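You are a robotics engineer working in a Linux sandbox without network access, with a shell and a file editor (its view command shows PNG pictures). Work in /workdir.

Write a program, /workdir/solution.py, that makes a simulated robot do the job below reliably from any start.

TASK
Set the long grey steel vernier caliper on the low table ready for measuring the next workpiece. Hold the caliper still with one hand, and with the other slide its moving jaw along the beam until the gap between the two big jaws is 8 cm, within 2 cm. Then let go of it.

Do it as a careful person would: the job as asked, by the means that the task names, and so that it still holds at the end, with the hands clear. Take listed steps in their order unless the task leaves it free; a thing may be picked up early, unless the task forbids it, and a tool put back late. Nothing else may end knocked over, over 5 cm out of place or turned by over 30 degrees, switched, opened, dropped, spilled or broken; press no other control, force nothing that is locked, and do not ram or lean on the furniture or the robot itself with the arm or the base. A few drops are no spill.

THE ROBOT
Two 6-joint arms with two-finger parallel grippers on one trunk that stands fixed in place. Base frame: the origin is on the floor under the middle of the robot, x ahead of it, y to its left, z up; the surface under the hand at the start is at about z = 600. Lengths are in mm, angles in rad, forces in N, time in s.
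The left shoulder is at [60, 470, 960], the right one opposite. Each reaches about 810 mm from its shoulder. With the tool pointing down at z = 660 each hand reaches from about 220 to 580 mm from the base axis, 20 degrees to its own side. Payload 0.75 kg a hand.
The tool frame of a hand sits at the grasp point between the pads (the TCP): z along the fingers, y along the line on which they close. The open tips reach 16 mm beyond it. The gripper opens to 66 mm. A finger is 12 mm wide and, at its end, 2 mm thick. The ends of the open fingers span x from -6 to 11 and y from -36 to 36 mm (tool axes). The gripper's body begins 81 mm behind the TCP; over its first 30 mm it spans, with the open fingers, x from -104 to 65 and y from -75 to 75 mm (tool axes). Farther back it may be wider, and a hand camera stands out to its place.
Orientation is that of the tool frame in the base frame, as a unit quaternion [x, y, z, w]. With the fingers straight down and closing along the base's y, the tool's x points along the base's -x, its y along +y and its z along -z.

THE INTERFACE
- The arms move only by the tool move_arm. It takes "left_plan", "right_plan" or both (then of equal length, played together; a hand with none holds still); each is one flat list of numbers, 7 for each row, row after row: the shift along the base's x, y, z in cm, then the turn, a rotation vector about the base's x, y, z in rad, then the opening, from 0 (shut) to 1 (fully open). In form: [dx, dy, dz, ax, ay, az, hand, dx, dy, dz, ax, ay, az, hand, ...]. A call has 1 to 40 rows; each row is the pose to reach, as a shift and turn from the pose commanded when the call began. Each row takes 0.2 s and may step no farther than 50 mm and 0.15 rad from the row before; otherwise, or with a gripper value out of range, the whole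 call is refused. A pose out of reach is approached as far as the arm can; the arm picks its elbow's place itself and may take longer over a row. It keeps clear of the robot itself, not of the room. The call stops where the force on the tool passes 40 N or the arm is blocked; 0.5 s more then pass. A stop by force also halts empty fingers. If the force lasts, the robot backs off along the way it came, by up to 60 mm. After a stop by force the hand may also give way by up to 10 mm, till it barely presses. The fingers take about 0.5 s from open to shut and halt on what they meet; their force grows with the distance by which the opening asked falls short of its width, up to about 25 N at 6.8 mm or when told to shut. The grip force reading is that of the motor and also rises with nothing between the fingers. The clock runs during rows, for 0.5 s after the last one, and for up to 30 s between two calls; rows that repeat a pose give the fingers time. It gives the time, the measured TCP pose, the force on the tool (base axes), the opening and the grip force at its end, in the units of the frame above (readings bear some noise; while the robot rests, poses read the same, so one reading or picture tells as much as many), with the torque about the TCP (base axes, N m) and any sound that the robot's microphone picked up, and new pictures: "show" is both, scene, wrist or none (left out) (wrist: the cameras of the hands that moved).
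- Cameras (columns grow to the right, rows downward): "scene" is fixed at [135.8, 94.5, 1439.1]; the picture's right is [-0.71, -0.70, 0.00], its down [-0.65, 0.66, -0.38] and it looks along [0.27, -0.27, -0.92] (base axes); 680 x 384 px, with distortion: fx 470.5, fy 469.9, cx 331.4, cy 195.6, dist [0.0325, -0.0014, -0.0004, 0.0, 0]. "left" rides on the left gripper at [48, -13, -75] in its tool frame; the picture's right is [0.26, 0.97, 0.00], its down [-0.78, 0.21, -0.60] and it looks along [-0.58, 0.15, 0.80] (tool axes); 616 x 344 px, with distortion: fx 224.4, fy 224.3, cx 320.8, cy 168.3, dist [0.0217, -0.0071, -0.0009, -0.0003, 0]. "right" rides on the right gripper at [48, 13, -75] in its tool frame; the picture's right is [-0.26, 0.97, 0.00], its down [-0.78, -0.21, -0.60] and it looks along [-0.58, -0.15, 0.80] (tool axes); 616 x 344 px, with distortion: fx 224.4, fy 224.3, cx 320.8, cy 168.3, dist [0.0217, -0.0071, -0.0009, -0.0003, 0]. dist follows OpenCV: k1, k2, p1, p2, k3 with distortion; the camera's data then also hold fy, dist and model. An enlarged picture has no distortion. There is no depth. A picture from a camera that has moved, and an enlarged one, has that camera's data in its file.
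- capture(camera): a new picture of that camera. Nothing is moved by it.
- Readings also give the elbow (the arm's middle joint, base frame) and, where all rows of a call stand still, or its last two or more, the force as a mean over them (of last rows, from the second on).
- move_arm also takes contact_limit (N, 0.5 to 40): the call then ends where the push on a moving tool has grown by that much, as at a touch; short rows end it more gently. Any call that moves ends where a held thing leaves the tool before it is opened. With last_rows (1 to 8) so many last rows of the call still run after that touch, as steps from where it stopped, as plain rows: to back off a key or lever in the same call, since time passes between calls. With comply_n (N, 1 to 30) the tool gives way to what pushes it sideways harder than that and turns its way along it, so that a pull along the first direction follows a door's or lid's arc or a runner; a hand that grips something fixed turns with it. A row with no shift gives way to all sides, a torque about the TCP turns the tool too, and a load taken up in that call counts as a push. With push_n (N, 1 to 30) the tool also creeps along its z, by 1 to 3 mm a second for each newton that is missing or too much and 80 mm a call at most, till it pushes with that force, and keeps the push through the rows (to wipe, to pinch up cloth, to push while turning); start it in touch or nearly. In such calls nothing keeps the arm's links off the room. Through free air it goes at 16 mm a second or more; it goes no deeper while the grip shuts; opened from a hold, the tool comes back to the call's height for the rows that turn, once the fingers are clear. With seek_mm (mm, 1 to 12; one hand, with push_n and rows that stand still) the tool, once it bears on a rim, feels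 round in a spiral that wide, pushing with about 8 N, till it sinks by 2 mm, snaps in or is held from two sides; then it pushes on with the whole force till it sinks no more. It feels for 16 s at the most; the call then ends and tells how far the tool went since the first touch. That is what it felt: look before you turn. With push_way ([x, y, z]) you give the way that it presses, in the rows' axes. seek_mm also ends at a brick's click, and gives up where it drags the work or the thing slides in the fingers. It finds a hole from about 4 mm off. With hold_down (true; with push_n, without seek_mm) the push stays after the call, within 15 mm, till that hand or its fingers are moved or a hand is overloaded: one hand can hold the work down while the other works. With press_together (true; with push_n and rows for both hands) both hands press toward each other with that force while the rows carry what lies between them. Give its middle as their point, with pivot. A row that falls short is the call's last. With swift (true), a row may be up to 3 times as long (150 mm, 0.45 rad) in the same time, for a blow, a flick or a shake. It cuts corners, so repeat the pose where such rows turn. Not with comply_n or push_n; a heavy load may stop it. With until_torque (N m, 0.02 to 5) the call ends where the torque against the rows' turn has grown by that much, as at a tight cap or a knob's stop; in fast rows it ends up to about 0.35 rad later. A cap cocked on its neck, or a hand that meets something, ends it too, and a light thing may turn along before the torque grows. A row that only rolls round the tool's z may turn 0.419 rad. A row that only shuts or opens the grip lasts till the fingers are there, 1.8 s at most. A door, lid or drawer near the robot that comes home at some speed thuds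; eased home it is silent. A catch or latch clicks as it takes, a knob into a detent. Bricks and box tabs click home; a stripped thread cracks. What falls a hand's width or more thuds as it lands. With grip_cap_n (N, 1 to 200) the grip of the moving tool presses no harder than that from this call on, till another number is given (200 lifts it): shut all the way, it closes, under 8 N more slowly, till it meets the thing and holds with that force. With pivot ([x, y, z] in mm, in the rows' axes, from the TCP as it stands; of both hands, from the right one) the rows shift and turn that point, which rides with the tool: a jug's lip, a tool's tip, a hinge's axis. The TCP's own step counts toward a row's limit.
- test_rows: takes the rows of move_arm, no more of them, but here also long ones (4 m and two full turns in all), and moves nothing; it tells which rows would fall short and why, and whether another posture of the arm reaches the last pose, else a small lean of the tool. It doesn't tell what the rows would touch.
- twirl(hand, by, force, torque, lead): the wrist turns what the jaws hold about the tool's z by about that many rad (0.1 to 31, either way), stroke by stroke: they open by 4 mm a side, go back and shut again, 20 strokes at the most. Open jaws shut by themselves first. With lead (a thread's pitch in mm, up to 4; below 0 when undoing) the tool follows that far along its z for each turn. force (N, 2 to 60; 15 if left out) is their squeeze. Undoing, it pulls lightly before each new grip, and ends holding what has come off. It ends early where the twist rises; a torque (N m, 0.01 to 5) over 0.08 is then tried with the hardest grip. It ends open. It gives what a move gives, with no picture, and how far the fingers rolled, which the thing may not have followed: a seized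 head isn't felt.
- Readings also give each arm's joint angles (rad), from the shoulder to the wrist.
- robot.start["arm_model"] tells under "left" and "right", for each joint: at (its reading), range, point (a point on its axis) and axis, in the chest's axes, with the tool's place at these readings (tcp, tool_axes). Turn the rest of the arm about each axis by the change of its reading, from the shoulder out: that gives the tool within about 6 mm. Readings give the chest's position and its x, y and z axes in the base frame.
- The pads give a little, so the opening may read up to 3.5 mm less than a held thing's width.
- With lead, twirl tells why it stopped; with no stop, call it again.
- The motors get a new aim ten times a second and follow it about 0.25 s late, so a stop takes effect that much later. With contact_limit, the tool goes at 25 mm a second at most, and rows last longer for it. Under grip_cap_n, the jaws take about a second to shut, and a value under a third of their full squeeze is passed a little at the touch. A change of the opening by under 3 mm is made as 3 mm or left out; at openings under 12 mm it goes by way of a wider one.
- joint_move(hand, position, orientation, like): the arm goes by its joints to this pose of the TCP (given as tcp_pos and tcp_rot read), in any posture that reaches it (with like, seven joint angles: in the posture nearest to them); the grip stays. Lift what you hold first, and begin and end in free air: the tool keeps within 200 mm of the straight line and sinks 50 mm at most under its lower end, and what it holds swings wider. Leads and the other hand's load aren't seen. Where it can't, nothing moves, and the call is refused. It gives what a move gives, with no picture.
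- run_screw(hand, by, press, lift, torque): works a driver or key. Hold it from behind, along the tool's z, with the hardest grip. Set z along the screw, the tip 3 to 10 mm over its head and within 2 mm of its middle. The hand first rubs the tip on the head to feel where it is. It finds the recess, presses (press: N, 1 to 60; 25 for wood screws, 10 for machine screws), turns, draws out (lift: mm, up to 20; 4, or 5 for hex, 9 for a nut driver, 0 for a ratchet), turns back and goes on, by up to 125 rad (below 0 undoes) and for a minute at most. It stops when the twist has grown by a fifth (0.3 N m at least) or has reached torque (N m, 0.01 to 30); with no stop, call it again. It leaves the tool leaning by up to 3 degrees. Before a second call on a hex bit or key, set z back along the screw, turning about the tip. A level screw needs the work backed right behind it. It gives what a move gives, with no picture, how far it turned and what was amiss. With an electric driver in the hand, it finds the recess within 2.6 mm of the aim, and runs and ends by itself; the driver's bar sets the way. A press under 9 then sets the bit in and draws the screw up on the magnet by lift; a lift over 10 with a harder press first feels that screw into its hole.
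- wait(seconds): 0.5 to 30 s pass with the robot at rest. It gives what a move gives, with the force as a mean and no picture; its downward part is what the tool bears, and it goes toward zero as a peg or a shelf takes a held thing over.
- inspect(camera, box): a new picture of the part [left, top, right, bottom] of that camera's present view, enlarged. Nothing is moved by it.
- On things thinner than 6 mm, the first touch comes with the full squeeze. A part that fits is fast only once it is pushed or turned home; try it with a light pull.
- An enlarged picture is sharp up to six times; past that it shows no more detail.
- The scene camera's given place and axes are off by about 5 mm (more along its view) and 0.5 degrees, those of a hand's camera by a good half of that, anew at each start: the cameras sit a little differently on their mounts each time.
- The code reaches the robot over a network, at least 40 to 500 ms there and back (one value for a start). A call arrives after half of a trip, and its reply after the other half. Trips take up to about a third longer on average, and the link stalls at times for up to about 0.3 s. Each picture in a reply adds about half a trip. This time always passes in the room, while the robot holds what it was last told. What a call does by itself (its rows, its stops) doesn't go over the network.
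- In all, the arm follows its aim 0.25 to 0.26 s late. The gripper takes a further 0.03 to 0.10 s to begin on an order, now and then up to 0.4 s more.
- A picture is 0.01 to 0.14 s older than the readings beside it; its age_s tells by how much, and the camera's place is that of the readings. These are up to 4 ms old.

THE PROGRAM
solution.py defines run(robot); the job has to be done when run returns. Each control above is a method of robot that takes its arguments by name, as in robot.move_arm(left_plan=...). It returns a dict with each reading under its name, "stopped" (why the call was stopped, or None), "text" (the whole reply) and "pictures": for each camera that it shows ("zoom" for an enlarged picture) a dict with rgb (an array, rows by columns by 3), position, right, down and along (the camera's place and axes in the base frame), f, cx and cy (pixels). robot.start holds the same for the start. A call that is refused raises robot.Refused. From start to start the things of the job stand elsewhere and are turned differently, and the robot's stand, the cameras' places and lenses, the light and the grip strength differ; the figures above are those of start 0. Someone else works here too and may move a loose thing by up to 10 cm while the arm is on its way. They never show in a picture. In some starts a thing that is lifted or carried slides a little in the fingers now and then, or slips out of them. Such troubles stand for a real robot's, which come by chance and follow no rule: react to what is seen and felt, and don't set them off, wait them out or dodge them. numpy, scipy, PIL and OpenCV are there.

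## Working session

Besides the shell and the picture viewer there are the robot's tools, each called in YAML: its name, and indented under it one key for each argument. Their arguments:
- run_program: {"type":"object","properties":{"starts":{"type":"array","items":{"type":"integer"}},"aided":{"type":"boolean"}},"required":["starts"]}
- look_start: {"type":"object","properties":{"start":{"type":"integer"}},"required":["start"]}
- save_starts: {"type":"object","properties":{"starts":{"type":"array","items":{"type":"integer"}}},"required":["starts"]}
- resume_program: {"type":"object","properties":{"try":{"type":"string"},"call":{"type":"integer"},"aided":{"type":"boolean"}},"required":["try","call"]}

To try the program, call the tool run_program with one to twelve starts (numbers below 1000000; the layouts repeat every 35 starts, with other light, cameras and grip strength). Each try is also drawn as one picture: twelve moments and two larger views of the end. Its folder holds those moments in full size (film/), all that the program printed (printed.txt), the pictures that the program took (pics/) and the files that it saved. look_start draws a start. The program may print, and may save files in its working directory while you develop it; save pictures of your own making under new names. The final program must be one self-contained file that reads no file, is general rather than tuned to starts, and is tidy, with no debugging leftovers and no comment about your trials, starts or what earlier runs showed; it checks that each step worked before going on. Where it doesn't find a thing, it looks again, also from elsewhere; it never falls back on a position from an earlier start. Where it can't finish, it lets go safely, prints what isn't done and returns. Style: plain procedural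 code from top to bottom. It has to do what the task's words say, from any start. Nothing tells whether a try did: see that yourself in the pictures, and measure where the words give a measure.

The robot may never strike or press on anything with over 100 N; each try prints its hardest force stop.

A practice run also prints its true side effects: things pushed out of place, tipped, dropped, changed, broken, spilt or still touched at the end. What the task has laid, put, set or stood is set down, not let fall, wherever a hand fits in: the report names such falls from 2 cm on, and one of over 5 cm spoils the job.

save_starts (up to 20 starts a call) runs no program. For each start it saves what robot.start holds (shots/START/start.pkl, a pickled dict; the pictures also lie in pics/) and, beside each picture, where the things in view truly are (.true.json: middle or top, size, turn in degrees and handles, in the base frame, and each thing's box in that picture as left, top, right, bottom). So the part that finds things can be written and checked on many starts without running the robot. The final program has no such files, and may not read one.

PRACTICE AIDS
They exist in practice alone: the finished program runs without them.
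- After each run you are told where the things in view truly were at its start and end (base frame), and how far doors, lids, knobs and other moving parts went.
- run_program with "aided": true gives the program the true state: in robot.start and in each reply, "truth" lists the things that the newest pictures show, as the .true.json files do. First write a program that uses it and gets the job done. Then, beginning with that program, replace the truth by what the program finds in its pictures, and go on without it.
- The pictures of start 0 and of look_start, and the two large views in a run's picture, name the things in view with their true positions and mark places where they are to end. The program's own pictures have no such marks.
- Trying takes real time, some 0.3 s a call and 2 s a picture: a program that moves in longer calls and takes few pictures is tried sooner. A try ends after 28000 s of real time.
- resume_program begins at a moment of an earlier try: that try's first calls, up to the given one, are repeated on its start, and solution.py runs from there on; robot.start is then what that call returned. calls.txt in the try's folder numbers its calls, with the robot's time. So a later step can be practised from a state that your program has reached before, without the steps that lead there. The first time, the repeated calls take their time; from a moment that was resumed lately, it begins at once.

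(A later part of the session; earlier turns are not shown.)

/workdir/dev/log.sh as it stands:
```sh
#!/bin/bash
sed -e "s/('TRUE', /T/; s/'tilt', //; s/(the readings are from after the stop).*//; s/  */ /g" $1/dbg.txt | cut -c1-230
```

```bash
cd /workdir; dev/log.sh runs/009_start10 | sed -n '150,330p' | grep -v "d \[ *-\?0\. *-\?0\. *-2\.\]" | cut -c1-200; cat runs/009_start10/printed.txt; ls runs/009_start10
```

```text
 217.7 right d [-0.6 -1.5 18.8] [-0.2 0.1 -0.2] -> [293.2 26.3 630.6] F [7.7, 17.1, -14.7] w 42.4 T[388.0, 200.0], -118.0, 0, [600.0, 607.0], -0.0) 
 219.6 right d [ 2.3 4.7 40.4] [ 1.2 -0.5 -0.3] -> [296.3 32.1 670.7] F [9.4, 17.5, -13.5] w 42.4 T[388.0, 200.0], -118.0, 0, [600.0, 607.0], -0.0) 
 228.0 left d [0.5 0. 0.8] [-0.1 -0.2 0.1] -> [399.8 376.3 818.9] F [1.6, -1.6, 1.9] w 66.0 T[388.0, 200.0], -118.0, 0, [600.0, 607.0], -0.0) 
 228.0 right d [ 103.7 -408.1 149.3] [ -7.8 10. -49.8] -> [ 400.4 -364. 835. ] F [12.7, 4.2, -6.5] w 66.0 T[388.0, 200.0], -118.0, 0, [600.0, 607.0], -0.0) 
 scene ([387.7, 198.4, 600.4], [-117.5, -0.1, -0.0], 'gap 0.2 match 0.92 n 387') T[388.0, 200.0], -118.0, 0, [600.0, 607.0], -0.0)
 found scene ([385.9, 198.0, 601.4], [-117.5, -0.2, -0.1], 'gap 0.0 match 0.98 n 409')
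 GRASP right 289.0 [10. -7.] 1
 239.2 right d [ -67.8 229.2 -110.9] [ 5.3 11.8 -135.3] -> [ 333.2 -139.1 733.7] F [-5.5, -7.8, 5.9] w 43.0 T[388.0, 200.0], -118.0, 0, [600.0, 607.0], -0.0) 
 243.6 right d [-75.8 73.9 -57.5] [2.6 1. 2.5] -> [258.8 -66.8 675.7] F [-3.7, -7.3, 7.2] w 43.0 T[388.0, 200.0], -118.0, 0, [600.0, 607.0], -0.0) 
 sight ([376.7, 205.7, 597.3], [-115.6, -1.2, -0.6], 'gap 0.0 match 0.90 n 72')
 245.7 right d [ -5.6 9.3 -31.5] [ 3.4 -0. 2.2] -> [252.6 -58.4 644.5] F [-4.4, -9.5, 9.3] w 43.0 T[388.0, 200.0], -118.0, 0, [600.0, 607.0], -0.0) 
 246.8 right d [ 0.6 0.9 -9.3] [-0. -0.2 -0. ] -> [253.7 -55.9 635.6] F [-1.6, -3.9, 6.4] w 43.0 T[388.0, 200.0], -118.0, 0, [600.0, 607.0], -0.0) 
 sight ([368.5, 207.5, 585.0], [-114.5, -2.3, -2.7], 'gap 0.0 match 0.93 n 80')
 248.4 right d [-2.3 -1.7 -3.5] [-0.1 0.9 0.8] -> [250.9 -56.4 632.7] F [-3.8, -6.0, 7.6] w 43.0 T[388.0, 200.0], -118.0, 0, [600.0, 607.0], -0.0) 
 249.5 right d [-0.1 -1.3 -3.5] [-0. 0.6 0.1] -> [248. -58.7 627.9] F [-6.9, -9.2, 8.7] w 43.0 T[388.0, 200.0], -118.0, 0, [600.0, 607.0], -0.0) 
 250.7 right d [ 2.2 0.6 -3.5] [ 0.2 0.1 -0.2] -> [251.4 -57.9 624.2] F [-7.1, -9.6, 8.0] w 43.0 T[388.0, 200.0], -118.0, 0, [600.0, 607.0], -0.0) 
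 251.8 right d [-0.5 -0.1 -3.5] [ 0.1 -0.1 0.1] -> [250.7 -57.4 621.6] F [-3.6, -5.5, 8.4] w 43.0 T[388.0, 200.0], -118.0, 0, [600.0, 607.0], -0.0) 
 256.4 right d [0. 0. 8.2] [0. 0. 0.] -> [250.5 -59. 617.7] F [2.4, 4.6, -0.6] w 42.6 T[388.0, 200.0], -118.0, 0, [600.0, 607.0], -0.0) 
 sight ([363.6, 208.9, 576.2], [-113.9, -2.5, -3.9], 'gap 0.0 match 0.95 n 76')
 miss [1.1 1.4 5.1] [-0.2 -0.1 -0.8] stalls 1
 258.6 right d [0 0 0] [0. 0. 0.] -> [250.7 -58.3 618.6] F [2.7, 4.3, -1.3] w 0.0 T[389.0, 200.0], -120.0, 0, [600.0, 607.0], 0.2) 
 SETBACK the grip missed
 259.9 right d [0. 0. 0.] [0. 0. 0.] -> [250.2 -59.9 618.3] F [-1.8, -2.3, 2.2] w 26.0 T[389.0, 200.0], -120.0, 0, [600.0, 607.0], 0.2) 
 261.5 right d [ 0.5 1.6 27.7] [ 0.4 -0.3 0.1] -> [249. -61.9 634.4] F [6.3, 9.5, -14.7] w 26.0 T[389.0, 200.0], -120.0, 0, [600.0, 607.0], 0.2) 
 263.2 right d [ 4.9 3.6 36.6] [ 1. -0.5 -0. ] -> [253.9 -55.4 671.5] F [5.6, 11.8, -12.6] w 26.0 T[389.0, 200.0], -120.0, 0, [600.0, 607.0], 0.2) 
 271.7 left d [ 0.4 -0.8 1.3] [ 0. -0.1 -0.2] -> [399.8 376.2 818.5] F [1.2, -0.8, -2.1] w 66.0 T[389.0, 200.0], -120.0, 0, [600.0, 607.0], 0.2) 
 271.7 right d [ 147.6 -278.3 133.8] [-11.6 -2.4 -15.4] -> [ 403.1 -326.7 810.5] F [9.2, 4.0, -8.2] w 66.0 T[389.0, 200.0], -120.0, 0, [600.0, 607.0], 0.2) 
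 273.7 left d [ 0. -0.1 0.2] [ 0. -0. -0.] -> [399.7 376.2 818.5] F [1.9, -0.7, -1.6] w 66.0 T[389.0, 200.0], -120.0, 0, [600.0, 607.0], 0.2) 
 273.7 right d [ -1.5 -42.3 14.7] [-2.1 0.2 -3.1] -> [ 402.2 -367. 826.9] F [13.6, 5.6, -8.0] w 66.0 T[389.0, 200.0], -120.0, 0, [600.0, 607.0], 0.2) 
 scene ([388.5, 198.3, 600.7], [-119.4, -0.0, -0.0], 'gap 0.4 match 0.91 n 381') T[389.0, 200.0], -120.0, 0, [600.0, 607.0], 0.2)
 found scene ([386.7, 197.7, 601.9], [-119.5, -0.0, -0.0], 'gap 0.0 match 0.97 n 405')
 GRASP right 289.0 [10. -7.] 1
 284.8 right d [-122.3 285.5 -139.4] [10.2 -0.6 9.8] -> [281.1 -89.4 695.9] F [-4.6, -10.5, 8.2] w 43.0 T[389.0, 200.0], -120.0, 0, [600.0, 607.0], 0.2) 
 286.8 right d [-23.4 25.2 -20.8] [ 1. -0.2 3.4] -> [258.3 -63.3 675.4] F [-6.2, -11.5, 8.1] w 43.0 T[389.0, 200.0], -120.0, 0, [600.0, 607.0], 0.2) 
 sight ([377.4, 206.1, 597.5], [-117.7, -0.2, -0.7], 'gap 0.0 match 0.82 n 75')
 search ([359.1, 188.6, 580.0], [-116.1, -0.5, -4.0], 'gap 0.0 match 0.73 n 85')
 289.2 right d [-24.8 -9.5 -31.4] [0.4 1.7 3.8] -> [236. -67.5 646.7] F [2.8, 5.3, 3.9] w 43.0 T[389.0, 200.0], -120.0, 0, [600.0, 607.0], 0.2) 
 290.5 right d [ -2.5 -5.3 -11.7] [-0.9 0.2 0. ] -> [232.9 -74.5 634.6] F [0.6, 0.1, 6.4] w 43.0 T[389.0, 200.0], -120.0, 0, [600.0, 607.0], 0.2) 
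 sight ([356.0, 193.2, 572.1], [-115.7, -0.8, -5.6], 'gap 0.0 match 0.55 n 42')
 search ([359.1, 191.6, 590.3], [-116.3, -0.4, -1.8], 'gap 0.0 match 0.55 n 43')
 292.2 right d [ 0. 4.6 -3.5] [0.3 0.2 0.4] -> [231.6 -73.7 629.8] F [-4.6, -9.4, 9.0] w 43.0 T[389.0, 200.0], -120.0, 0, [600.0, 607.0], 0.2) 
 293.3 right d [ 1.1 4. -3.5] [0.4 0. 0.2] -> [232.5 -69.4 626.9] F [-5.7, -9.9, 9.1] w 43.0 T[389.0, 200.0], -120.0, 0, [600.0, 607.0], 0.2) 
 294.5 right d [ 0.3 0.5 -3.5] [ 0.1 -0.1 -0.1] -> [232.1 -69.3 623.3] F [-3.7, -8.2, 9.5] w 43.0 T[389.0, 200.0], -120.0, 0, [600.0, 607.0], 0.2) 
 295.6 right d [ 0.7 0.5 -3.5] [ 0. -0.1 -0. ] -> [232.3 -68.7 619.4] F [-4.2, -9.1, 10.4] w 43.0 T[389.0, 200.0], -120.0, 0, [600.0, 607.0], 0.2) 
 299.0 right d [0. 0. 9.] [0. 0. 0.] -> [232.2 -68.9 617.5] F [-1.2, 0.2, -2.8] w 42.6 T[389.0, 200.0], -120.0, 0, [600.0, 607.0], 0.2) 
 sight ([356.1, 201.1, 565.8], [-115.0, -1.0, -6.7], 'gap 0.0 match 0.64 n 45')
 search ([361.6, 200.8, 594.6], [-115.9, -0.1, -1.0], 'gap 0.0 match 0.64 n 45')
 miss [ 8.5 -1.1 0.4] [ 0.2 -0.2 -0.5] stalls 1
 301.1 right d [0 0 0] [0. 0. 0.] -> [232.3 -69.1 617.6] F [0.2, 1.3, 0.0] w 18.5 T[389.0, 200.0], -120.0, 0, [600.0, 608.0], 0.2) 
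 GRASP left 91.6 [-20. 0.] 0
 309.7 left d [ -59.3 -253.6 -151.8] [-17. 10. 1.9] -> [339.5 126.7 669.8] F [-9.5, 8.3, 8.2] w 62.0 T[389.0, 200.0], -120.0, 0, [600.0, 608.0], 0.2) 
 sight ([393.2, 192.8, 601.2], [-127.5, -1.7, -2.1], 'gap 0.0 match 0.98 n 256')
 311.6 left d [ -2.1 -2.1 -21. ] [ 0.3 1.6 -8.3] -> [337.5 123.1 648.7] F [-7.8, 7.6, 7.6] w 62.0 T[389.0, 200.0], -120.0, 0, [600.0, 608.0], 0.2) 
 312.8 left d [-0.1 1.5 -8.9] [ 0.1 0.2 -0.4] -> [335. 125.3 640.4] F [-9.6, 8.1, 8.6] w 62.0 T[389.0, 200.0], -120.0, 0, [600.0, 608.0], 0.2) 
 sight ([395.1, 193.2, 599.5], [-127.8, -2.0, -2.8], 'gap 0.8 match 0.96 n 236')
 314.3 left d [ 3.3 -0.1 -3.5] [-0. -0.1 0. ] -> [339.4 123.7 636.9] F [-9.3, 8.1, 9.4] w 62.0 T[389.0, 200.0], -120.0, 0, [600.0, 608.0], 0.2) 
 315.5 left d [-0.2 1.1 -3.5] [0.2 0.2 0.2] -> [338.3 125. 633.5] F [-9.9, 7.8, 10.2] w 62.0 T[389.0, 200.0], -120.0, 0, [600.0, 608.0], 0.2) 
 316.6 left d [ 0.7 0.1 -3.5] [0.1 0. 0.3] -> [338. 125.4 629.9] F [-9.9, 8.1, 10.4] w 62.0 T[389.0, 200.0], -120.0, 0, [600.0, 608.0], 0.2) 
 317.8 left d [ 0.9 -0.2 -3.5] [ 0.1 -0.1 0.1] -> [339.7 125.3 626.6] F [-10.6, 9.2, 10.2] w 62.0 T[389.0, 200.0], -120.0, 0, [600.0, 608.0], 0.2) 
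 326.9 left d [0. 0. 8.4] [0. 0. 0.] -> [341.5 125.3 616.3] F [1.1, -0.6, 1.4] w 61.6 T[388.0, 200.0], -120.0, 0, [600.0, 608.0], 0.2) 
 sight ([394.8, 193.7, 599.3], [-127.5, -2.1, -2.4], 'gap 1.3 match 0.88 n 199')
 miss [-1.6 2. -3.9] [ 0.2 0.3 -0.2] stalls 2
 328.8 left d [0 0 0] [0. 0. 0.] -> [341.3 125.6 616.2] F [-2.2, 2.0, 1.7] w 35.4 T[393.0, 197.0], -121.0, 0, [600.0, 608.0], 0.4) 
 330.4 left d [ -9.7 -12.7 2. ] [0. 0. 0.] -> [333.3 118.3 616.1] F [-1.1, 5.5, 0.4] w 35.4 T[388.0, 200.0], -120.0, 1, [600.0, 609.0], 10.7) 
 332.1 left d [-11.6 -18.4 2.1] [-0.4 -0.4 -0.7] -> [321.3 100.8 618.3] F [-3.7, 9.5, 2.7] w 35.2 T[387.0, 200.0], -120.0, 1, [600.0, 613.0], 32.2) 
 333.6 left d [ -9.5 -13.8 -0.1] [-0.3 -0.3 -0.7] -> [313.4 87.9 619.4] F [-4.0, 9.4, 4.2] w 35.2 T[387.0, 200.0], -120.0, 1, [600.0, 614.0], 47.2) 
 335.1 left d [-11.3 -13.6 -1.2] [ 0.3 0.4 -0.3] -> [304.2 71.9 620.4] F [-7.9, 14.0, 6.4] w 35.2 T[387.0, 200.0], -120.0, 2, [600.0, 618.0], 66.2) 
 336.7 left d [-11.8 -10.4 -2.2] [0.2 0.7 0.3] -> [295.9 61.2 619.4] F [-5.5, 14.0, 5.8] w 35.2 T[383.0, 201.0], -119.0, 2, [600.0, 618.0], 79.8) 
 337.8 left d [-3.3 0.6 -1.2] [ 0.1 -0. -0.4] -> [293.9 58.8 619.2] F [4.1, 0.5, 1.7] w 35.2 T[382.0, 201.0], -119.0, 2, [600.0, 617.0], 82.2) 
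 339.4 left d [0. 0. 0.] [0. 0. 0.] -> [289. 56. 618.8] F [5.5, -5.0, -3.0] w 61.2 T[381.0, 207.0], -120.0, 0, [599.0, 609.0], 83.7) stopped in row 1 (right hand): the held thing left the tool; the co
 SETBACK a move was stopped: stopped in row 1 (right hand): the held thing left the tool; the commanded pose is now the measured one
 340.7 left d [0. 0. 0.] [0. 0. 0.] -> [289. 56.7 618.7] F [-3.9, 5.3, 1.5] w 66.0 T[381.0, 207.0], -120.0, 0, [599.0, 609.0], 83.8) 
 342.2 left d [ 0. -0.7 27.3] [-0.4 0.1 0.1] -> [285.4 59.1 634.1] F [8.8, -12.5, -15.5] w 66.0 T[381.0, 207.0], -120.0, 0, [599.0, 609.0], 83.8) 
 344.0 left d [ 3.6 -3.1 36.9] [-0.7 -0.6 -0.1] -> [289.3 55.3 671.2] F [9.5, -12.7, -13.7] w 66.0 T[381.0, 207.0], -120.0, 0, [599.0, 609.0], 83.8) 
 345.3 right d [0. 0. 0.] [0. 0. 0.] -> [231.5 -68.6 619.3] F [-1.3, -2.1, 1.4] w 26.0 T[378.0, 208.0], -119.0, 0, [600.0, 607.0], 83.8) 
 346.9 right d [ 0. -0.1 26.7] [0. 0. 0.] -> [229.6 -71.5 636.1] F [5.1, 9.3, -13.4] w 26.0 T[378.0, 208.0], -119.0, 0, [600.0, 607.0], 83.8) 
 348.2 right d [26.1 2.8 34.9] [ 0.8 -0.4 -0.1] -> [236.2 -72. 647.1] F [2.6, 8.7, -12.8] w 26.0 T[378.0, 208.0], -119.0, 0, [600.0, 607.0], 83.8) right hand out of reach, approached as far as the arm
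 SETBACK a pose was out of reach
 349.5 right d [0. 0. 0.] [0. 0. 0.] -> [236.1 -71.6 647.4] F [2.2, 7.9, -10.6] w 52.0 T[378.0, 208.0], -119.0, 0, [600.0, 607.0], 83.8) 
 350.5 right d [19. -0.4 23.6] [-0.1 -0. -0.2] -> [236.3 -71.6 647.6] F [3.0, 7.6, -10.3] w 52.0 T[378.0, 208.0], -119.0, 0, [600.0, 607.0], 83.8) right hand out of reach, approached as far as the arm
 SETBACK a pose was out of reach
 351.9 right d [0. 0. 0.] [0. 0. 0.] -> [236.8 -72.5 647.6] F [3.3, 5.7, -9.7] w 66.0 T[378.0, 208.0], -119.0, 0, [600.0, 607.0], 83.8) 
 352.8 right d [18.3 0.9 23.4] [0.4 0. 0.4] -> [236.9 -72.4 647.8] F [2.9, 6.0, -8.5] w 66.0 T[378.0, 208.0], -119.0, 0, [600.0, 607.0], 83.8) right hand out of reach, approached as far as the arm can
 SETBACK a pose was out of reach
 353.9 right d [0. 0. 0.] [0. 0. 0.] -> [237. -72.2 648. ] F [2.3, 5.8, -9.0] w 66.0 T[378.0, 208.0], -119.0, 0, [600.0, 607.0], 83.8) 
 354.9 right d [18.1 -0.2 23. ] [0. 0. 0.] -> [237.2 -72.1 648.3] F [1.9, 6.3, -8.9] w 66.0 T[378.0, 208.0], -119.0, 0, [600.0, 607.0], 83.8) right hand out of reach, approached as far as the arm can:
 SETBACK a pose was out of reach
 356.0 right d [0. 0. 0.] [0. 0. 0.] -> [237.3 -71.9 648.6] F [3.9, 5.1, -7.8] w 66.0 T[378.0, 208.0], -119.0, 0, [600.0, 607.0], 83.8) 
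 357.0 right d [17.8 -0.2 22.4] [-0.2 0. 0. ] -> [237.4 -71.8 648.8] F [2.4, 4.6, -8.6] w 66.0 T[378.0, 208.0], -119.0, 0, [600.0, 607.0], 83.8) right hand out of reach, approached as far as the arm c
 SETBACK a pose was out of reach
 358.1 right d [0. 0. 0.] [0. 0. 0.] -> [237.4 -71.6 648.9] F [1.0, 4.2, -8.8] w 66.0 T[378.0, 208.0], -119.0, 0, [600.0, 607.0], 83.8) 
 359.0 right d [17.8 -0.2 22.1] [0. 0. 0.] -> [237.5 -71.4 649.1] F [1.4, 5.1, -8.4] w 66.0 T[378.0, 208.0], -119.0, 0, [600.0, 607.0], 83.8) right hand out of reach, approached as far as the arm can:
 SETBACK a pose was out of reach
 360.2 right d [0. 0. 0.] [0. 0. 0.] -> [237.5 -71.2 649.3] F [3.2, 8.9, -8.2] w 66.0 T[378.0, 208.0], -119.0, 0, [600.0, 607.0], 83.8) 
 361.1 right d [17.8 -0.2 21.7] [0. 0. 0.] -> [237.5 -71.4 649.5] F [4.1, 6.9, -9.1] w 66.0 T[378.0, 208.0], -119.0, 0, [600.0, 607.0], 83.8) right hand out of reach, approached as far as the arm can:
 SETBACK a pose was out of reach
 from home 164.3
Drawing the caliper to where both hands reach it.
Setback: a move was stopped: stopped in row 6 (right hand): the held thing left the tool; the commanded pose is now the measured one.
Drawing the caliper to where both hands reach it.
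Setback: the caliper is not where it was seen.
Drawing the caliper to where both hands reach it.
Setback: a grip was lost.
Drawing the caliper to where both hands reach it.
Setback: the grip missed.
Drawing the caliper to where both hands reach it.
Holding the beam and sliding the jaw from a gap of 0 mm.
Setback: the grip missed.
Holding the beam and sliding the jaw from a gap of 0 mm.
Setback: a move was stopped: stopped in row 1 (right hand): the held thing left the tool; the commanded pose is now the measured one.
Setback: a pose was out of reach.
Setback: a pose was out of reach.
Setback: a pose was out of reach.
Setback: a pose was out of reach.
Setback: a pose was out of reach.
Setback: a pose was out of reach.
Setback: a pose was out of reach.
Not done: the gap could not be checked.
calls.txt
dbg.txt
film
film.png
log.pkl
pics
printed.txt
solution.py
```

View /workdir/runs/009_start10/film.png

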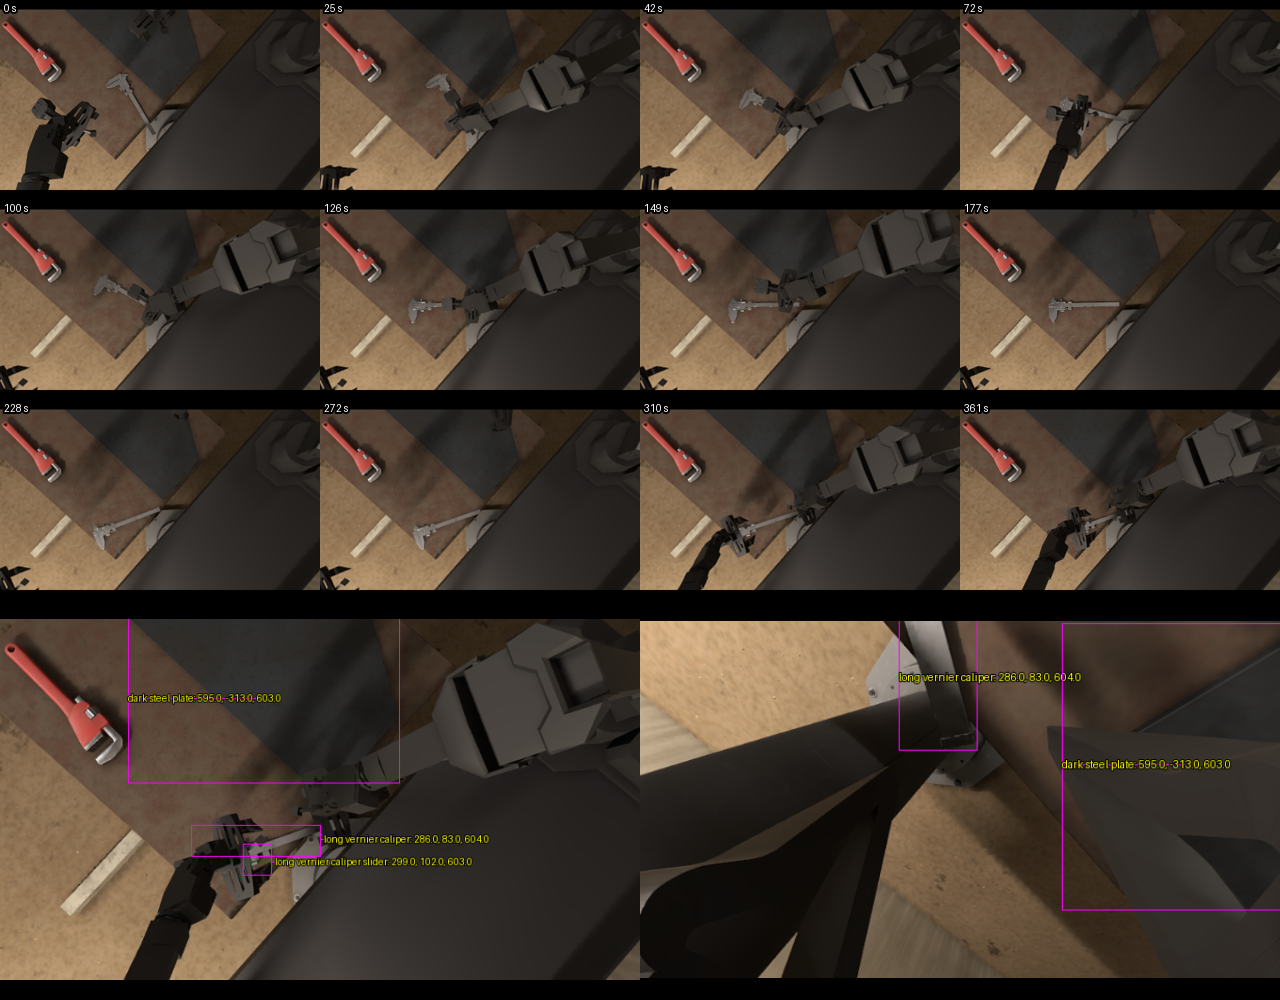

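```bash
cd /workdir; cat dev/show.py dev/t2.py dev/t5.py dev/tile.py; ls shots; python3 - <<'E'
import json,glob
import numpy as np
for k in range(20):
    f=glob.glob('/workdir/shots/%d/pics/*scene*.true.json'%k)
    T=json.load(open(f[0]))
    T=T if isinstance(T,list) else T.get('things',T)
    c=[t for t in T if t['name']=='long vernier caliper'][0]
    a=np.radians(c['yaw'])
    o=np.array(c['centre'][:2]) - 154 * np.array([np.cos(a), np.sin(a)]) + 19.3 * np.array([-np.sin(a), np.cos(a)])
    print(k,o.round(),c['yaw'],(o+308*np.array([np.cos(a), np.sin(a)])).round(),[ (t['name'],t.get('now')) for t in T if 'caliper' in t['name'] and t is not c], [t['name'] for t in T if 'caliper' not in t['name']])
E
```

```text
import sys
from src import *
def overlay(pic,fit,scale=1.0,mask=None):
    im=np.ascontiguousarray((255*(pic['rgb'][...,::-1]/255.)**0.65).astype(np.uint8))
    if scale!=1: im=cv2.resize(im,None,fx=scale,fy=scale,interpolation=cv2.INTER_CUBIC)
    if fit is not None:
        pts=outline(fit.gap,3.0)
        places,normals,off,h,seen=find_edges(mask,fit.origin,fit.axes,pts,2)
        px=(project(pic,places)+0.5)*scale-0.5
        good=seen&(h>0.1)&(abs(off)<1.6)
        for p,s,g in zip(px,seen,good):
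            if abs(p).max()<5000: cv2.circle(im,tuple(np.rint(p).astype(int)),1,(0,255,0) if g else (0,0,255) if s else (255,100,0),-1)
    return im
if __name__=='__main__':
    L=pickle.load(open(sys.argv[1]+'/log.pkl','rb')); ims=[]
    for i,e in enumerate(L):
        if e[0] in SHOULDER:
            fit=Fit(*L[i+1][3]) if i+1<len(L) and L[i+1][0]=='fit' else None
            im=overlay(e[1],fit,1,read_picture(e[1],(*e[2],e[3])))
            cv2.putText(im,'%d %s %s'%(len(ims),e[0],'' if fit is None else '%.2f'%fit.match),(5,20),0,0.6,(0,255,255),2)
            ims.append(im)
    print(len(ims))
    sel=[int(a) for a in sys.argv[2:]] or range(min(len(ims),9))
    ims=[ims[k] for k in sel if k<len(ims)]
    while len(ims)%3: ims.append(ims[0]*0)
    cv2.imwrite('a.png',np.vstack([np.hstack(ims[r:r+3]) for r in range(0,len(ims),3)]))
from src import *
import json,time,sys
ims=[]
for y in (150,50,0):
    p=np.array([211.,y,616]); print(room('left',p,turn(1,np.pi)))
for i in range(20):
    s=pickle.load(open(f'../shots/{i}/start.pkl','rb')); pic=read_picture(s['pictures']['scene'])
    t=time.time()
    fit=find_anywhere(pic,0.005); table=bare_table(pic,fit); place=place_of(fit); gap=2
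    t1=time.time()
    im=np.zeros(table[0].shape+(3,),np.uint8); im[...,1]=table[0]*150; im[...,2]=table[1]*150
    im=cv2.resize(im.transpose(1,0,2)[::-1,::-1],None,fx=1.6,fy=1.6,interpolation=0)
    need=LEAST_ROOM
    merit,pairs=plan_job(place[None],gap,need)
    G=lambda g:(g.hand[0],round(g.u),*np.degrees(g[4:6]).round().tolist(),g.flip)
    out=''
    def draw(pl,col):
        o,a=frame(pl)
        for sh,*_ in PARTS:
            c=o+np.array(sh)@a[:,:2].T
            cv2.polylines(im,[np.c_[(500-c[:,1])/5*1.6,(800-c[:,0])/5*1.6].astype(np.int32)],True,col,1)
    draw(place,(255,255,255))
    if pairs[0] is not None: out=('static',[G(g) for g in pairs[0]],merit.round())
    else:
        try: grip,goal=plan_reach(place,gap,place,table,[],[])
        except Setback: grip=None
        if grip is None: out='NONE'
        else:
            draw(goal,(255,255,0))
            m,pr=plan_job(goal[None],gap,12);k=0
            back = places_around(place, range(-60, 61, 10), range(-30, 31, 6))
            g2,b=plan_shift(goal,80,back,-distance(back,place),table,[])
            out=('shift',G(grip),round(float(distance(goal,place))),round(np.degrees(goal[2]-place[2])),[G(g) for g in pr[k] or []],m.round(),'back',g2 and (G(g2),round(float(distance(b,place)))))
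    print(i,round(fit.match,2),round(fit.gap),out,round(t1-t,1),round(time.time()-t1,1))
    cv2.putText(im,str(i),(5,20),0,0.7,(0,255,255),2); ims.append(im)
cv2.imwrite('a.png',np.vstack([np.hstack(ims[r:r+5]) for r in range(0,20,5)]))
from src import *
import json,glob,sys
from PIL import Image
def loadpic(j):
    d=json.load(open(j)); d={k:(np.array(v) if isinstance(v,list) else v) for k,v in d.items()}
    d['rgb']=np.array(Image.open(j[:-4]+'png').convert('RGB')); return d
def drawmap(table,places):
    im=np.zeros(table[0].shape+(3,),np.uint8); im[...,1]=table[0]*150; im[...,2]=table[1]*150
    im=cv2.resize(im.transpose(1,0,2)[::-1,::-1],None,fx=4,fy=4,interpolation=0)
    for pl,col in zip(places,[(255,255,255),(255,255,0),(0,255,255)]):
        o,a=frame(pl)
        for sh,*_ in PARTS:
            c=o+np.array(sh)@a[:,:2].T
            cv2.polylines(im,[np.c_[(500-c[:,1])/5*4,(800-c[:,0])/5*4].astype(np.int32)],True,col,1)
    return im
if __name__=='__main__':
    pic=read_picture(loadpic('../runs/010_start11/pics/199_scene.json'))
    fit=find_anywhere(pic,0.005); table=bare_table(pic,fit); home=np.array([501.7,-20.3,np.radians(-175.5)])
    print(misfit(home,78,table),misfit(place_of(fit),78,table))
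    for h in SHOULDER:
        for u in (45,65,205,225,245):
            print(h,u,max((float(grip_room(home,g)),*np.degrees(g[4:6]).round(),g.flip) for g in grips(h,u,0,17,(-25,-12,0,12,25),(-10,-5,0,5,10),(0,1))))
    cv2.imwrite('a.png',drawmap(table,[place_of(fit),home]))
import sys,cv2,numpy as np
out=sys.argv[1]; cols=int(sys.argv[2]); ims=[]
for f in sys.argv[3:]:
    im=cv2.imread(f); c=np.zeros((386,682,3),np.uint8); im=im[:386,:682]; c[:im.shape[0],:im.shape[1]]=im
    cv2.putText(c,f.split('/')[-1],(5,378),0,0.5,(0,255,255),1); ims.append(c)
while len(ims)%cols: ims.append(ims[0]*0)
cv2.imwrite(out,np.vstack([np.hstack(ims[r:r+cols]) for r in range(0,len(ims),cols)]))
0
1
10
11
12
13
14
15
16
17
18
19
2
3
4
5
6
7
8
9
0 [257. -64.] 20.0 [546.  42.] [('long vernier caliper slider', 2.0), ('long vernier caliper lock screw', 0.0)] ['dark steel plate']
1 [ 253. -146.] 96.0 [221. 160.] [('long vernier caliper slider', 2.0), ('long vernier caliper lock screw', 0.0)] ['dark steel plate', 'pipe wrench']
2 [ 455. -150.] 176.0 [ 148. -129.] [('long vernier caliper slider', 2.0), ('long vernier caliper lock screw', 0.0)] ['dark steel plate']
3 [345. -74.] 122.0 [182. 187.] [('long vernier caliper slider', 2.0)] ['dark steel plate', 'pipe wrench']
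4 [ 363. -106.] 115.0 [232. 173.] [('long vernier caliper slider', 2.0)] ['dark steel plate', 'pipe wrench']
5 [ 367. -127.] 88.0 [378. 181.] [('long vernier caliper slider', 2.0), ('long vernier caliper lock screw', 0.0)] ['dark steel plate']
6 [395. -88.] 139.0 [162. 114.] [('long vernier caliper slider', 2.0), ('long vernier caliper lock screw', 0.0)] ['dark steel plate', 'pipe wrench']
7 [431. -88.] 157.0 [148.  32.] [('long vernier caliper slider', 2.0), ('long vernier caliper lock screw', 0.0)] ['dark steel plate']
8 [ 496. -138.] -177.0 [ 188. -154.] [('long vernier caliper slider', 2.0), ('long vernier caliper lock screw', 0.0)] ['dark steel plate']
9 [345. -79.] 85.0 [372. 228.] [('long vernier caliper slider', 2.0), ('long vernier caliper lock screw', 0.0)] ['dark steel plate', 'pipe wrench']
10 [482. -69.] 162.0 [190.  26.] [('long vernier caliper slider', 2.0), ('long vernier caliper lock screw', 0.0)] ['dark steel plate', 'pipe wrench']
11 [438. -10.] 169.0 [136.  48.] [('long vernier caliper slider', 2.0), ('long vernier caliper lock screw', 0.0)] ['dark steel plate', 'pipe wrench']
12 [ 489. -155.] 153.0 [215. -15.] [('long vernier caliper slider', 2.0), ('long vernier caliper lock screw', 0.0)] ['dark steel plate', 'pipe wrench']
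13 [441. -57.] 132.0 [235. 172.] [('long vernier caliper slider', 2.0)] ['dark steel plate', 'pipe wrench']
14 [270. -81.] 79.0 [328. 221.] [('long vernier caliper slider', 2.0), ('long vernier caliper lock screw', 0.0)] ['dark steel plate', 'pipe wrench']
15 [490.  15.] 167.0 [190.  84.] [('long vernier caliper slider', 2.0), ('long vernier caliper lock screw', 0.0)] ['dark steel plate']
16 [ 440. -182.] 94.0 [419. 125.] [('long vernier caliper slider', 2.0), ('long vernier caliper lock screw', 0.0)] ['dark steel plate', 'pipe wrench']
17 [466. -93.] 153.0 [192.  47.] [('long vernier caliper slider', 2.0), ('long vernier caliper lock screw', 0.0)] ['dark steel plate', 'pipe wrench']
18 [399. -84.] 103.0 [330. 216.] [('long vernier caliper slider', 2.0), ('long vernier caliper lock screw', 0.0)] ['dark steel plate', 'pipe wrench']
19 [450. -92.] 148.0 [189.  71.] [('long vernier caliper slider', 2.0), ('long vernier caliper lock screw', 0.0)] ['dark steel plate', 'pipe wrench']
```

```bash
cd /workdir; cat solution.py; awk 'NR>30 && NR<60' runs/009_start10/calls.txt | cut -c1-160; cat dev/mkexp.py
```

```text
def run(robot):
    robot.wait(seconds=0.5)
31 61.6 s capture
32 63.9 s inspect
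33 72.5 s move_arm
34 72.8 s capture
35 74.5 s move_arm
36 75.8 s move_arm
37 76.0 s capture
38 77.6 s move_arm
39 78.7 s move_arm
40 80.4 s move_arm
41 87.8 s move_arm
42 88.0 s capture
43 90.2 s inspect
44 99.7 s move_arm
45 100.0 s capture
46 101.6 s move_arm
47 103.0 s move_arm
48 103.2 s capture
49 104.6 s move_arm
50 105.7 s move_arm
51 106.9 s move_arm
52 108.0 s move_arm
53 109.1 s move_arm
54 110.3 s move_arm
55 111.4 s move_arm
56 112.5 s move_arm
57 113.7 s move_arm
58 114.8 s move_arm
59 115.1 s capture
import sys
x,y,yaw=map(float,sys.argv[1:4])
s=open('/workdir/dev/src.py').read()
s=s.replace("state = dict(robot.start, touched=False)","state = dict(robot.start, touched=True)\n    state.update(robot.wait(seconds=0.5))")
s=s.replace("home, failed_places, failed_grips = None, [], []","home, failed_places, failed_grips = np.array([%f,%f,np.radians(%f)]), [], []"%(x,y,yaw))
s=s.replace("distance(place, home) < 30","distance(place, home) < 8").replace("distance(place, home) - 12","distance(place, home) - 4")
s=s.replace("ROUNDS = 14","ROUNDS = 2")
open('/workdir/solution.py','w').write(s)
```

resume_program:
  try: "009_start10"
  call: 43
  aided: true

```text
start 10: the program ran to its end; ended at 92 s after 1 calls; force stops 0; side effects: none; picture: runs/023_start10/film.png
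truly, at the start (base frame, mm): long vernier caliper middle [342.0, -3.0, 604.0], turned 162.0 degrees; long vernier caliper slider middle [442.0, -36.0, 603.0], slid to 2.0 (shut 0.0, open 200.0); long vernier caliper lock screw middle [422.0, -71.0, 605.0], turned to 0.0 degrees (shut 0.0, open 90.0); dark steel plate middle [595.0, -313.0, 603.0], turned 90.0 degrees; pipe wrench middle [830.0, 105.0, 615.0], turned 176.0 degrees
truly, at the end (base frame, mm): long vernier caliper middle [378.0, -14.0, 604.0], turned -167.0 degrees; long vernier caliper slider middle [483.0, 8.0, 603.0], slid to 0.0 (shut 0.0, open 200.0); dark steel plate middle [595.0, -313.0, 603.0], turned 90.0 degrees; long vernier caliper lock screw middle [484.0, -32.0, 605.0], turned to 0.0 degrees (shut 0.0, open 90.0)
truly, parts that move: long vernier caliper slider slides from 0 (shut) to 200 (open) mm: 2 at the start, -0 to 2 on the way, 0 at the end; long vernier caliper lock screw turns from 0 (shut) to 90 (open) degrees: 0 at the start, 0 to 0 on the way, 0 at the end
```

```bash
cd /workdir/dev; python3 show.py ../runs/009_start10 14 15 16 17 18 19 3 9 12; python3 t2.py > /tmp/t2.txt; cp a.png b.png; python3 show.py ../runs/009_start10 14 15 16 17 18 19 3 9 12; cat /tmp/t2.txt
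```

```text
23
23
3.9999999999999716
3.9999999999999716
3.9999999999999716
0 0.64 4 ('shift', ('r', 125, -12.0, 5.0, 1), 172, 60, [('l', 289, 30.0, 0.0, 1), ('r', 94, -10.0, 0.0, 0)], array([10.]), 'back', (('l', 245, 0.0, -5.0, 0), 80)) 1.8 1.4
1 0.91 5 ('shift', ('r', 125, -12.0, 5.0, 0), 34, 0, [('l', 289, 0.0, 0.0, 1), ('r', 94, -30.0, 4.0, 0)], array([17.]), 'back', (('r', 65, 0.0, 0.0, 0), 0)) 1.9 1.8
2 0.87 3 NONE 2.0 0.8
3 0.85 3 ('shift', ('l', 145, 0.0, 0.0, 0), 67, -30, [('l', 289, 0.0, 0.0, 1), ('r', 94, -30.0, 0.0, 0)], array([13.]), 'back', (('r', 45, 0.0, -5.0, 0), 0)) 2.1 1.6
4 0.85 5 ('static', [('l', 289, 0.0, 7.0, 1), ('r', 94, -30.0, -4.0, 0)], array([-3.])) 2.0 0.0
5 0.95 4 ('shift', ('l', 185, 12.0, 0.0, 0), 66, 10, [('l', 289, 0.0, 0.0, 1), ('r', 94, -30.0, 0.0, 0)], array([26.]), 'back', (('r', 65, -12.0, 0.0, 0), 0)) 1.8 2.1
6 0.85 4 ('shift', ('l', 165, 12.0, 0.0, 0), 67, -30, [('l', 289, 0.0, 7.0, 1), ('r', 94, -30.0, 0.0, 0)], array([22.]), 'back', (('r', 65, 0.0, -5.0, 0), 0)) 2.1 1.8
7 0.79 2 ('shift', ('r', 125, -12.0, -5.0, 0), 99, -50, [('l', 289, 0.0, 7.0, 1), ('r', 94, -30.0, 0.0, 0)], array([11.]), 'back', (('r', 65, 0.0, 0.0, 0), 0)) 2.0 1.5
8 0.9 3 ('shift', ('r', 125, -12.0, 0.0, 0), 148, -60, [('l', 289, 10.0, -7.0, 1), ('r', 94, -20.0, 0.0, 0)], array([8.]), 'back', (('r', 65, 0.0, 0.0, 0), 0)) 2.1 1.8
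9 0.96 2 ('shift', ('l', 125, 12.0, 0.0, 0), 77, 10, [('l', 289, 0.0, 0.0, 1), ('r', 94, -30.0, 0.0, 0)], array([18.]), 'back', (('l', 205, 0.0, 0.0, 0), 0)) 1.8 1.8
10 0.82 3 ('shift', ('r', 245, 0.0, 0.0, 0), 214, 110, [('r', 289, 30.0, -7.0, 1), ('l', 94, 0.0, 0.0, 0)], array([20.]), 'back', (('r', 245, 0.0, 0.0, 0), 25)) 1.9 1.3
11 0.83 3 ('shift', ('l', 125, 12.0, 5.0, 0), 143, 80, [('r', 289, 10.0, -7.0, 1), ('l', 94, -20.0, 0.0, 0)], array([8.]), 'back', (('l', 205, -12.0, 5.0, 0), 0)) 1.9 1.5
12 0.97 2 ('shift', ('r', 125, 0.0, 0.0, 0), 97, -40, [('l', 289, 0.0, 7.0, 1), ('r', 94, -30.0, 0.0, 0)], array([13.]), 'back', (('r', 65, 12.0, 0.0, 0), 0)) 1.9 1.7
13 0.83 5 ('shift', ('l', 125, 12.0, 0.0, 0), 75, -30, [('l', 289, 0.0, 0.0, 1), ('r', 94, -30.0, 0.0, 0)], array([17.]), 'back', (('l', 205, 0.0, 0.0, 0), 0)) 1.8 1.6
14 0.94 4 ('shift', ('l', 125, 12.0, 0.0, 0), 57, 20, [('l', 289, 0.0, 0.0, 1), ('r', 94, -30.0, 0.0, 0)], array([20.]), 'back', (('r', 65, -12.0, 0.0, 0), 0)) 1.9 1.5
15 0.89 3 ('shift', ('l', 125, 12.0, 0.0, 0), 137, -70, [('l', 289, 0.0, 0.0, 1), ('r', 94, -30.0, 0.0, 0)], array([11.]), 'back', (('l', 205, 0.0, 0.0, 0), 0)) 2.1 1.8
16 0.92 4 ('shift', ('l', 285, 12.0, 0.0, 0), 60, 0, [('l', 289, 0.0, 0.0, 1), ('r', 94, -30.0, 0.0, 0)], array([27.]), 'back', (('r', 65, -12.0, 0.0, 0), 0)) 2.3 2.0
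17 0.84 4 ('shift', ('l', 245, 0.0, 0.0, 0), 103, -50, [('l', 289, 0.0, 0.0, 1), ('r', 94, -30.0, 0.0, 0)], array([17.]), 'back', (('l', 225, 0.0, 0.0, 0), 0)) 2.0 1.9
18 0.95 4 ('shift', ('l', 145, 12.0, 0.0, 0), 66, -10, [('l', 289, 0.0, 0.0, 1), ('r', 94, -30.0, 0.0, 0)], array([17.]), 'back', (('l', 205, 0.0, 0.0, 0), 0)) 2.0 2.2
19 0.98 3 ('shift', ('l', 165, 12.0, 0.0, 0), 92, -50, [('l', 289, 0.0, 0.0, 1), ('r', 94, -30.0, 0.0, 0)], array([20.]), 'back', (('l', 205, 0.0, 0.0, 0), 0)) 2.3 1.9
```

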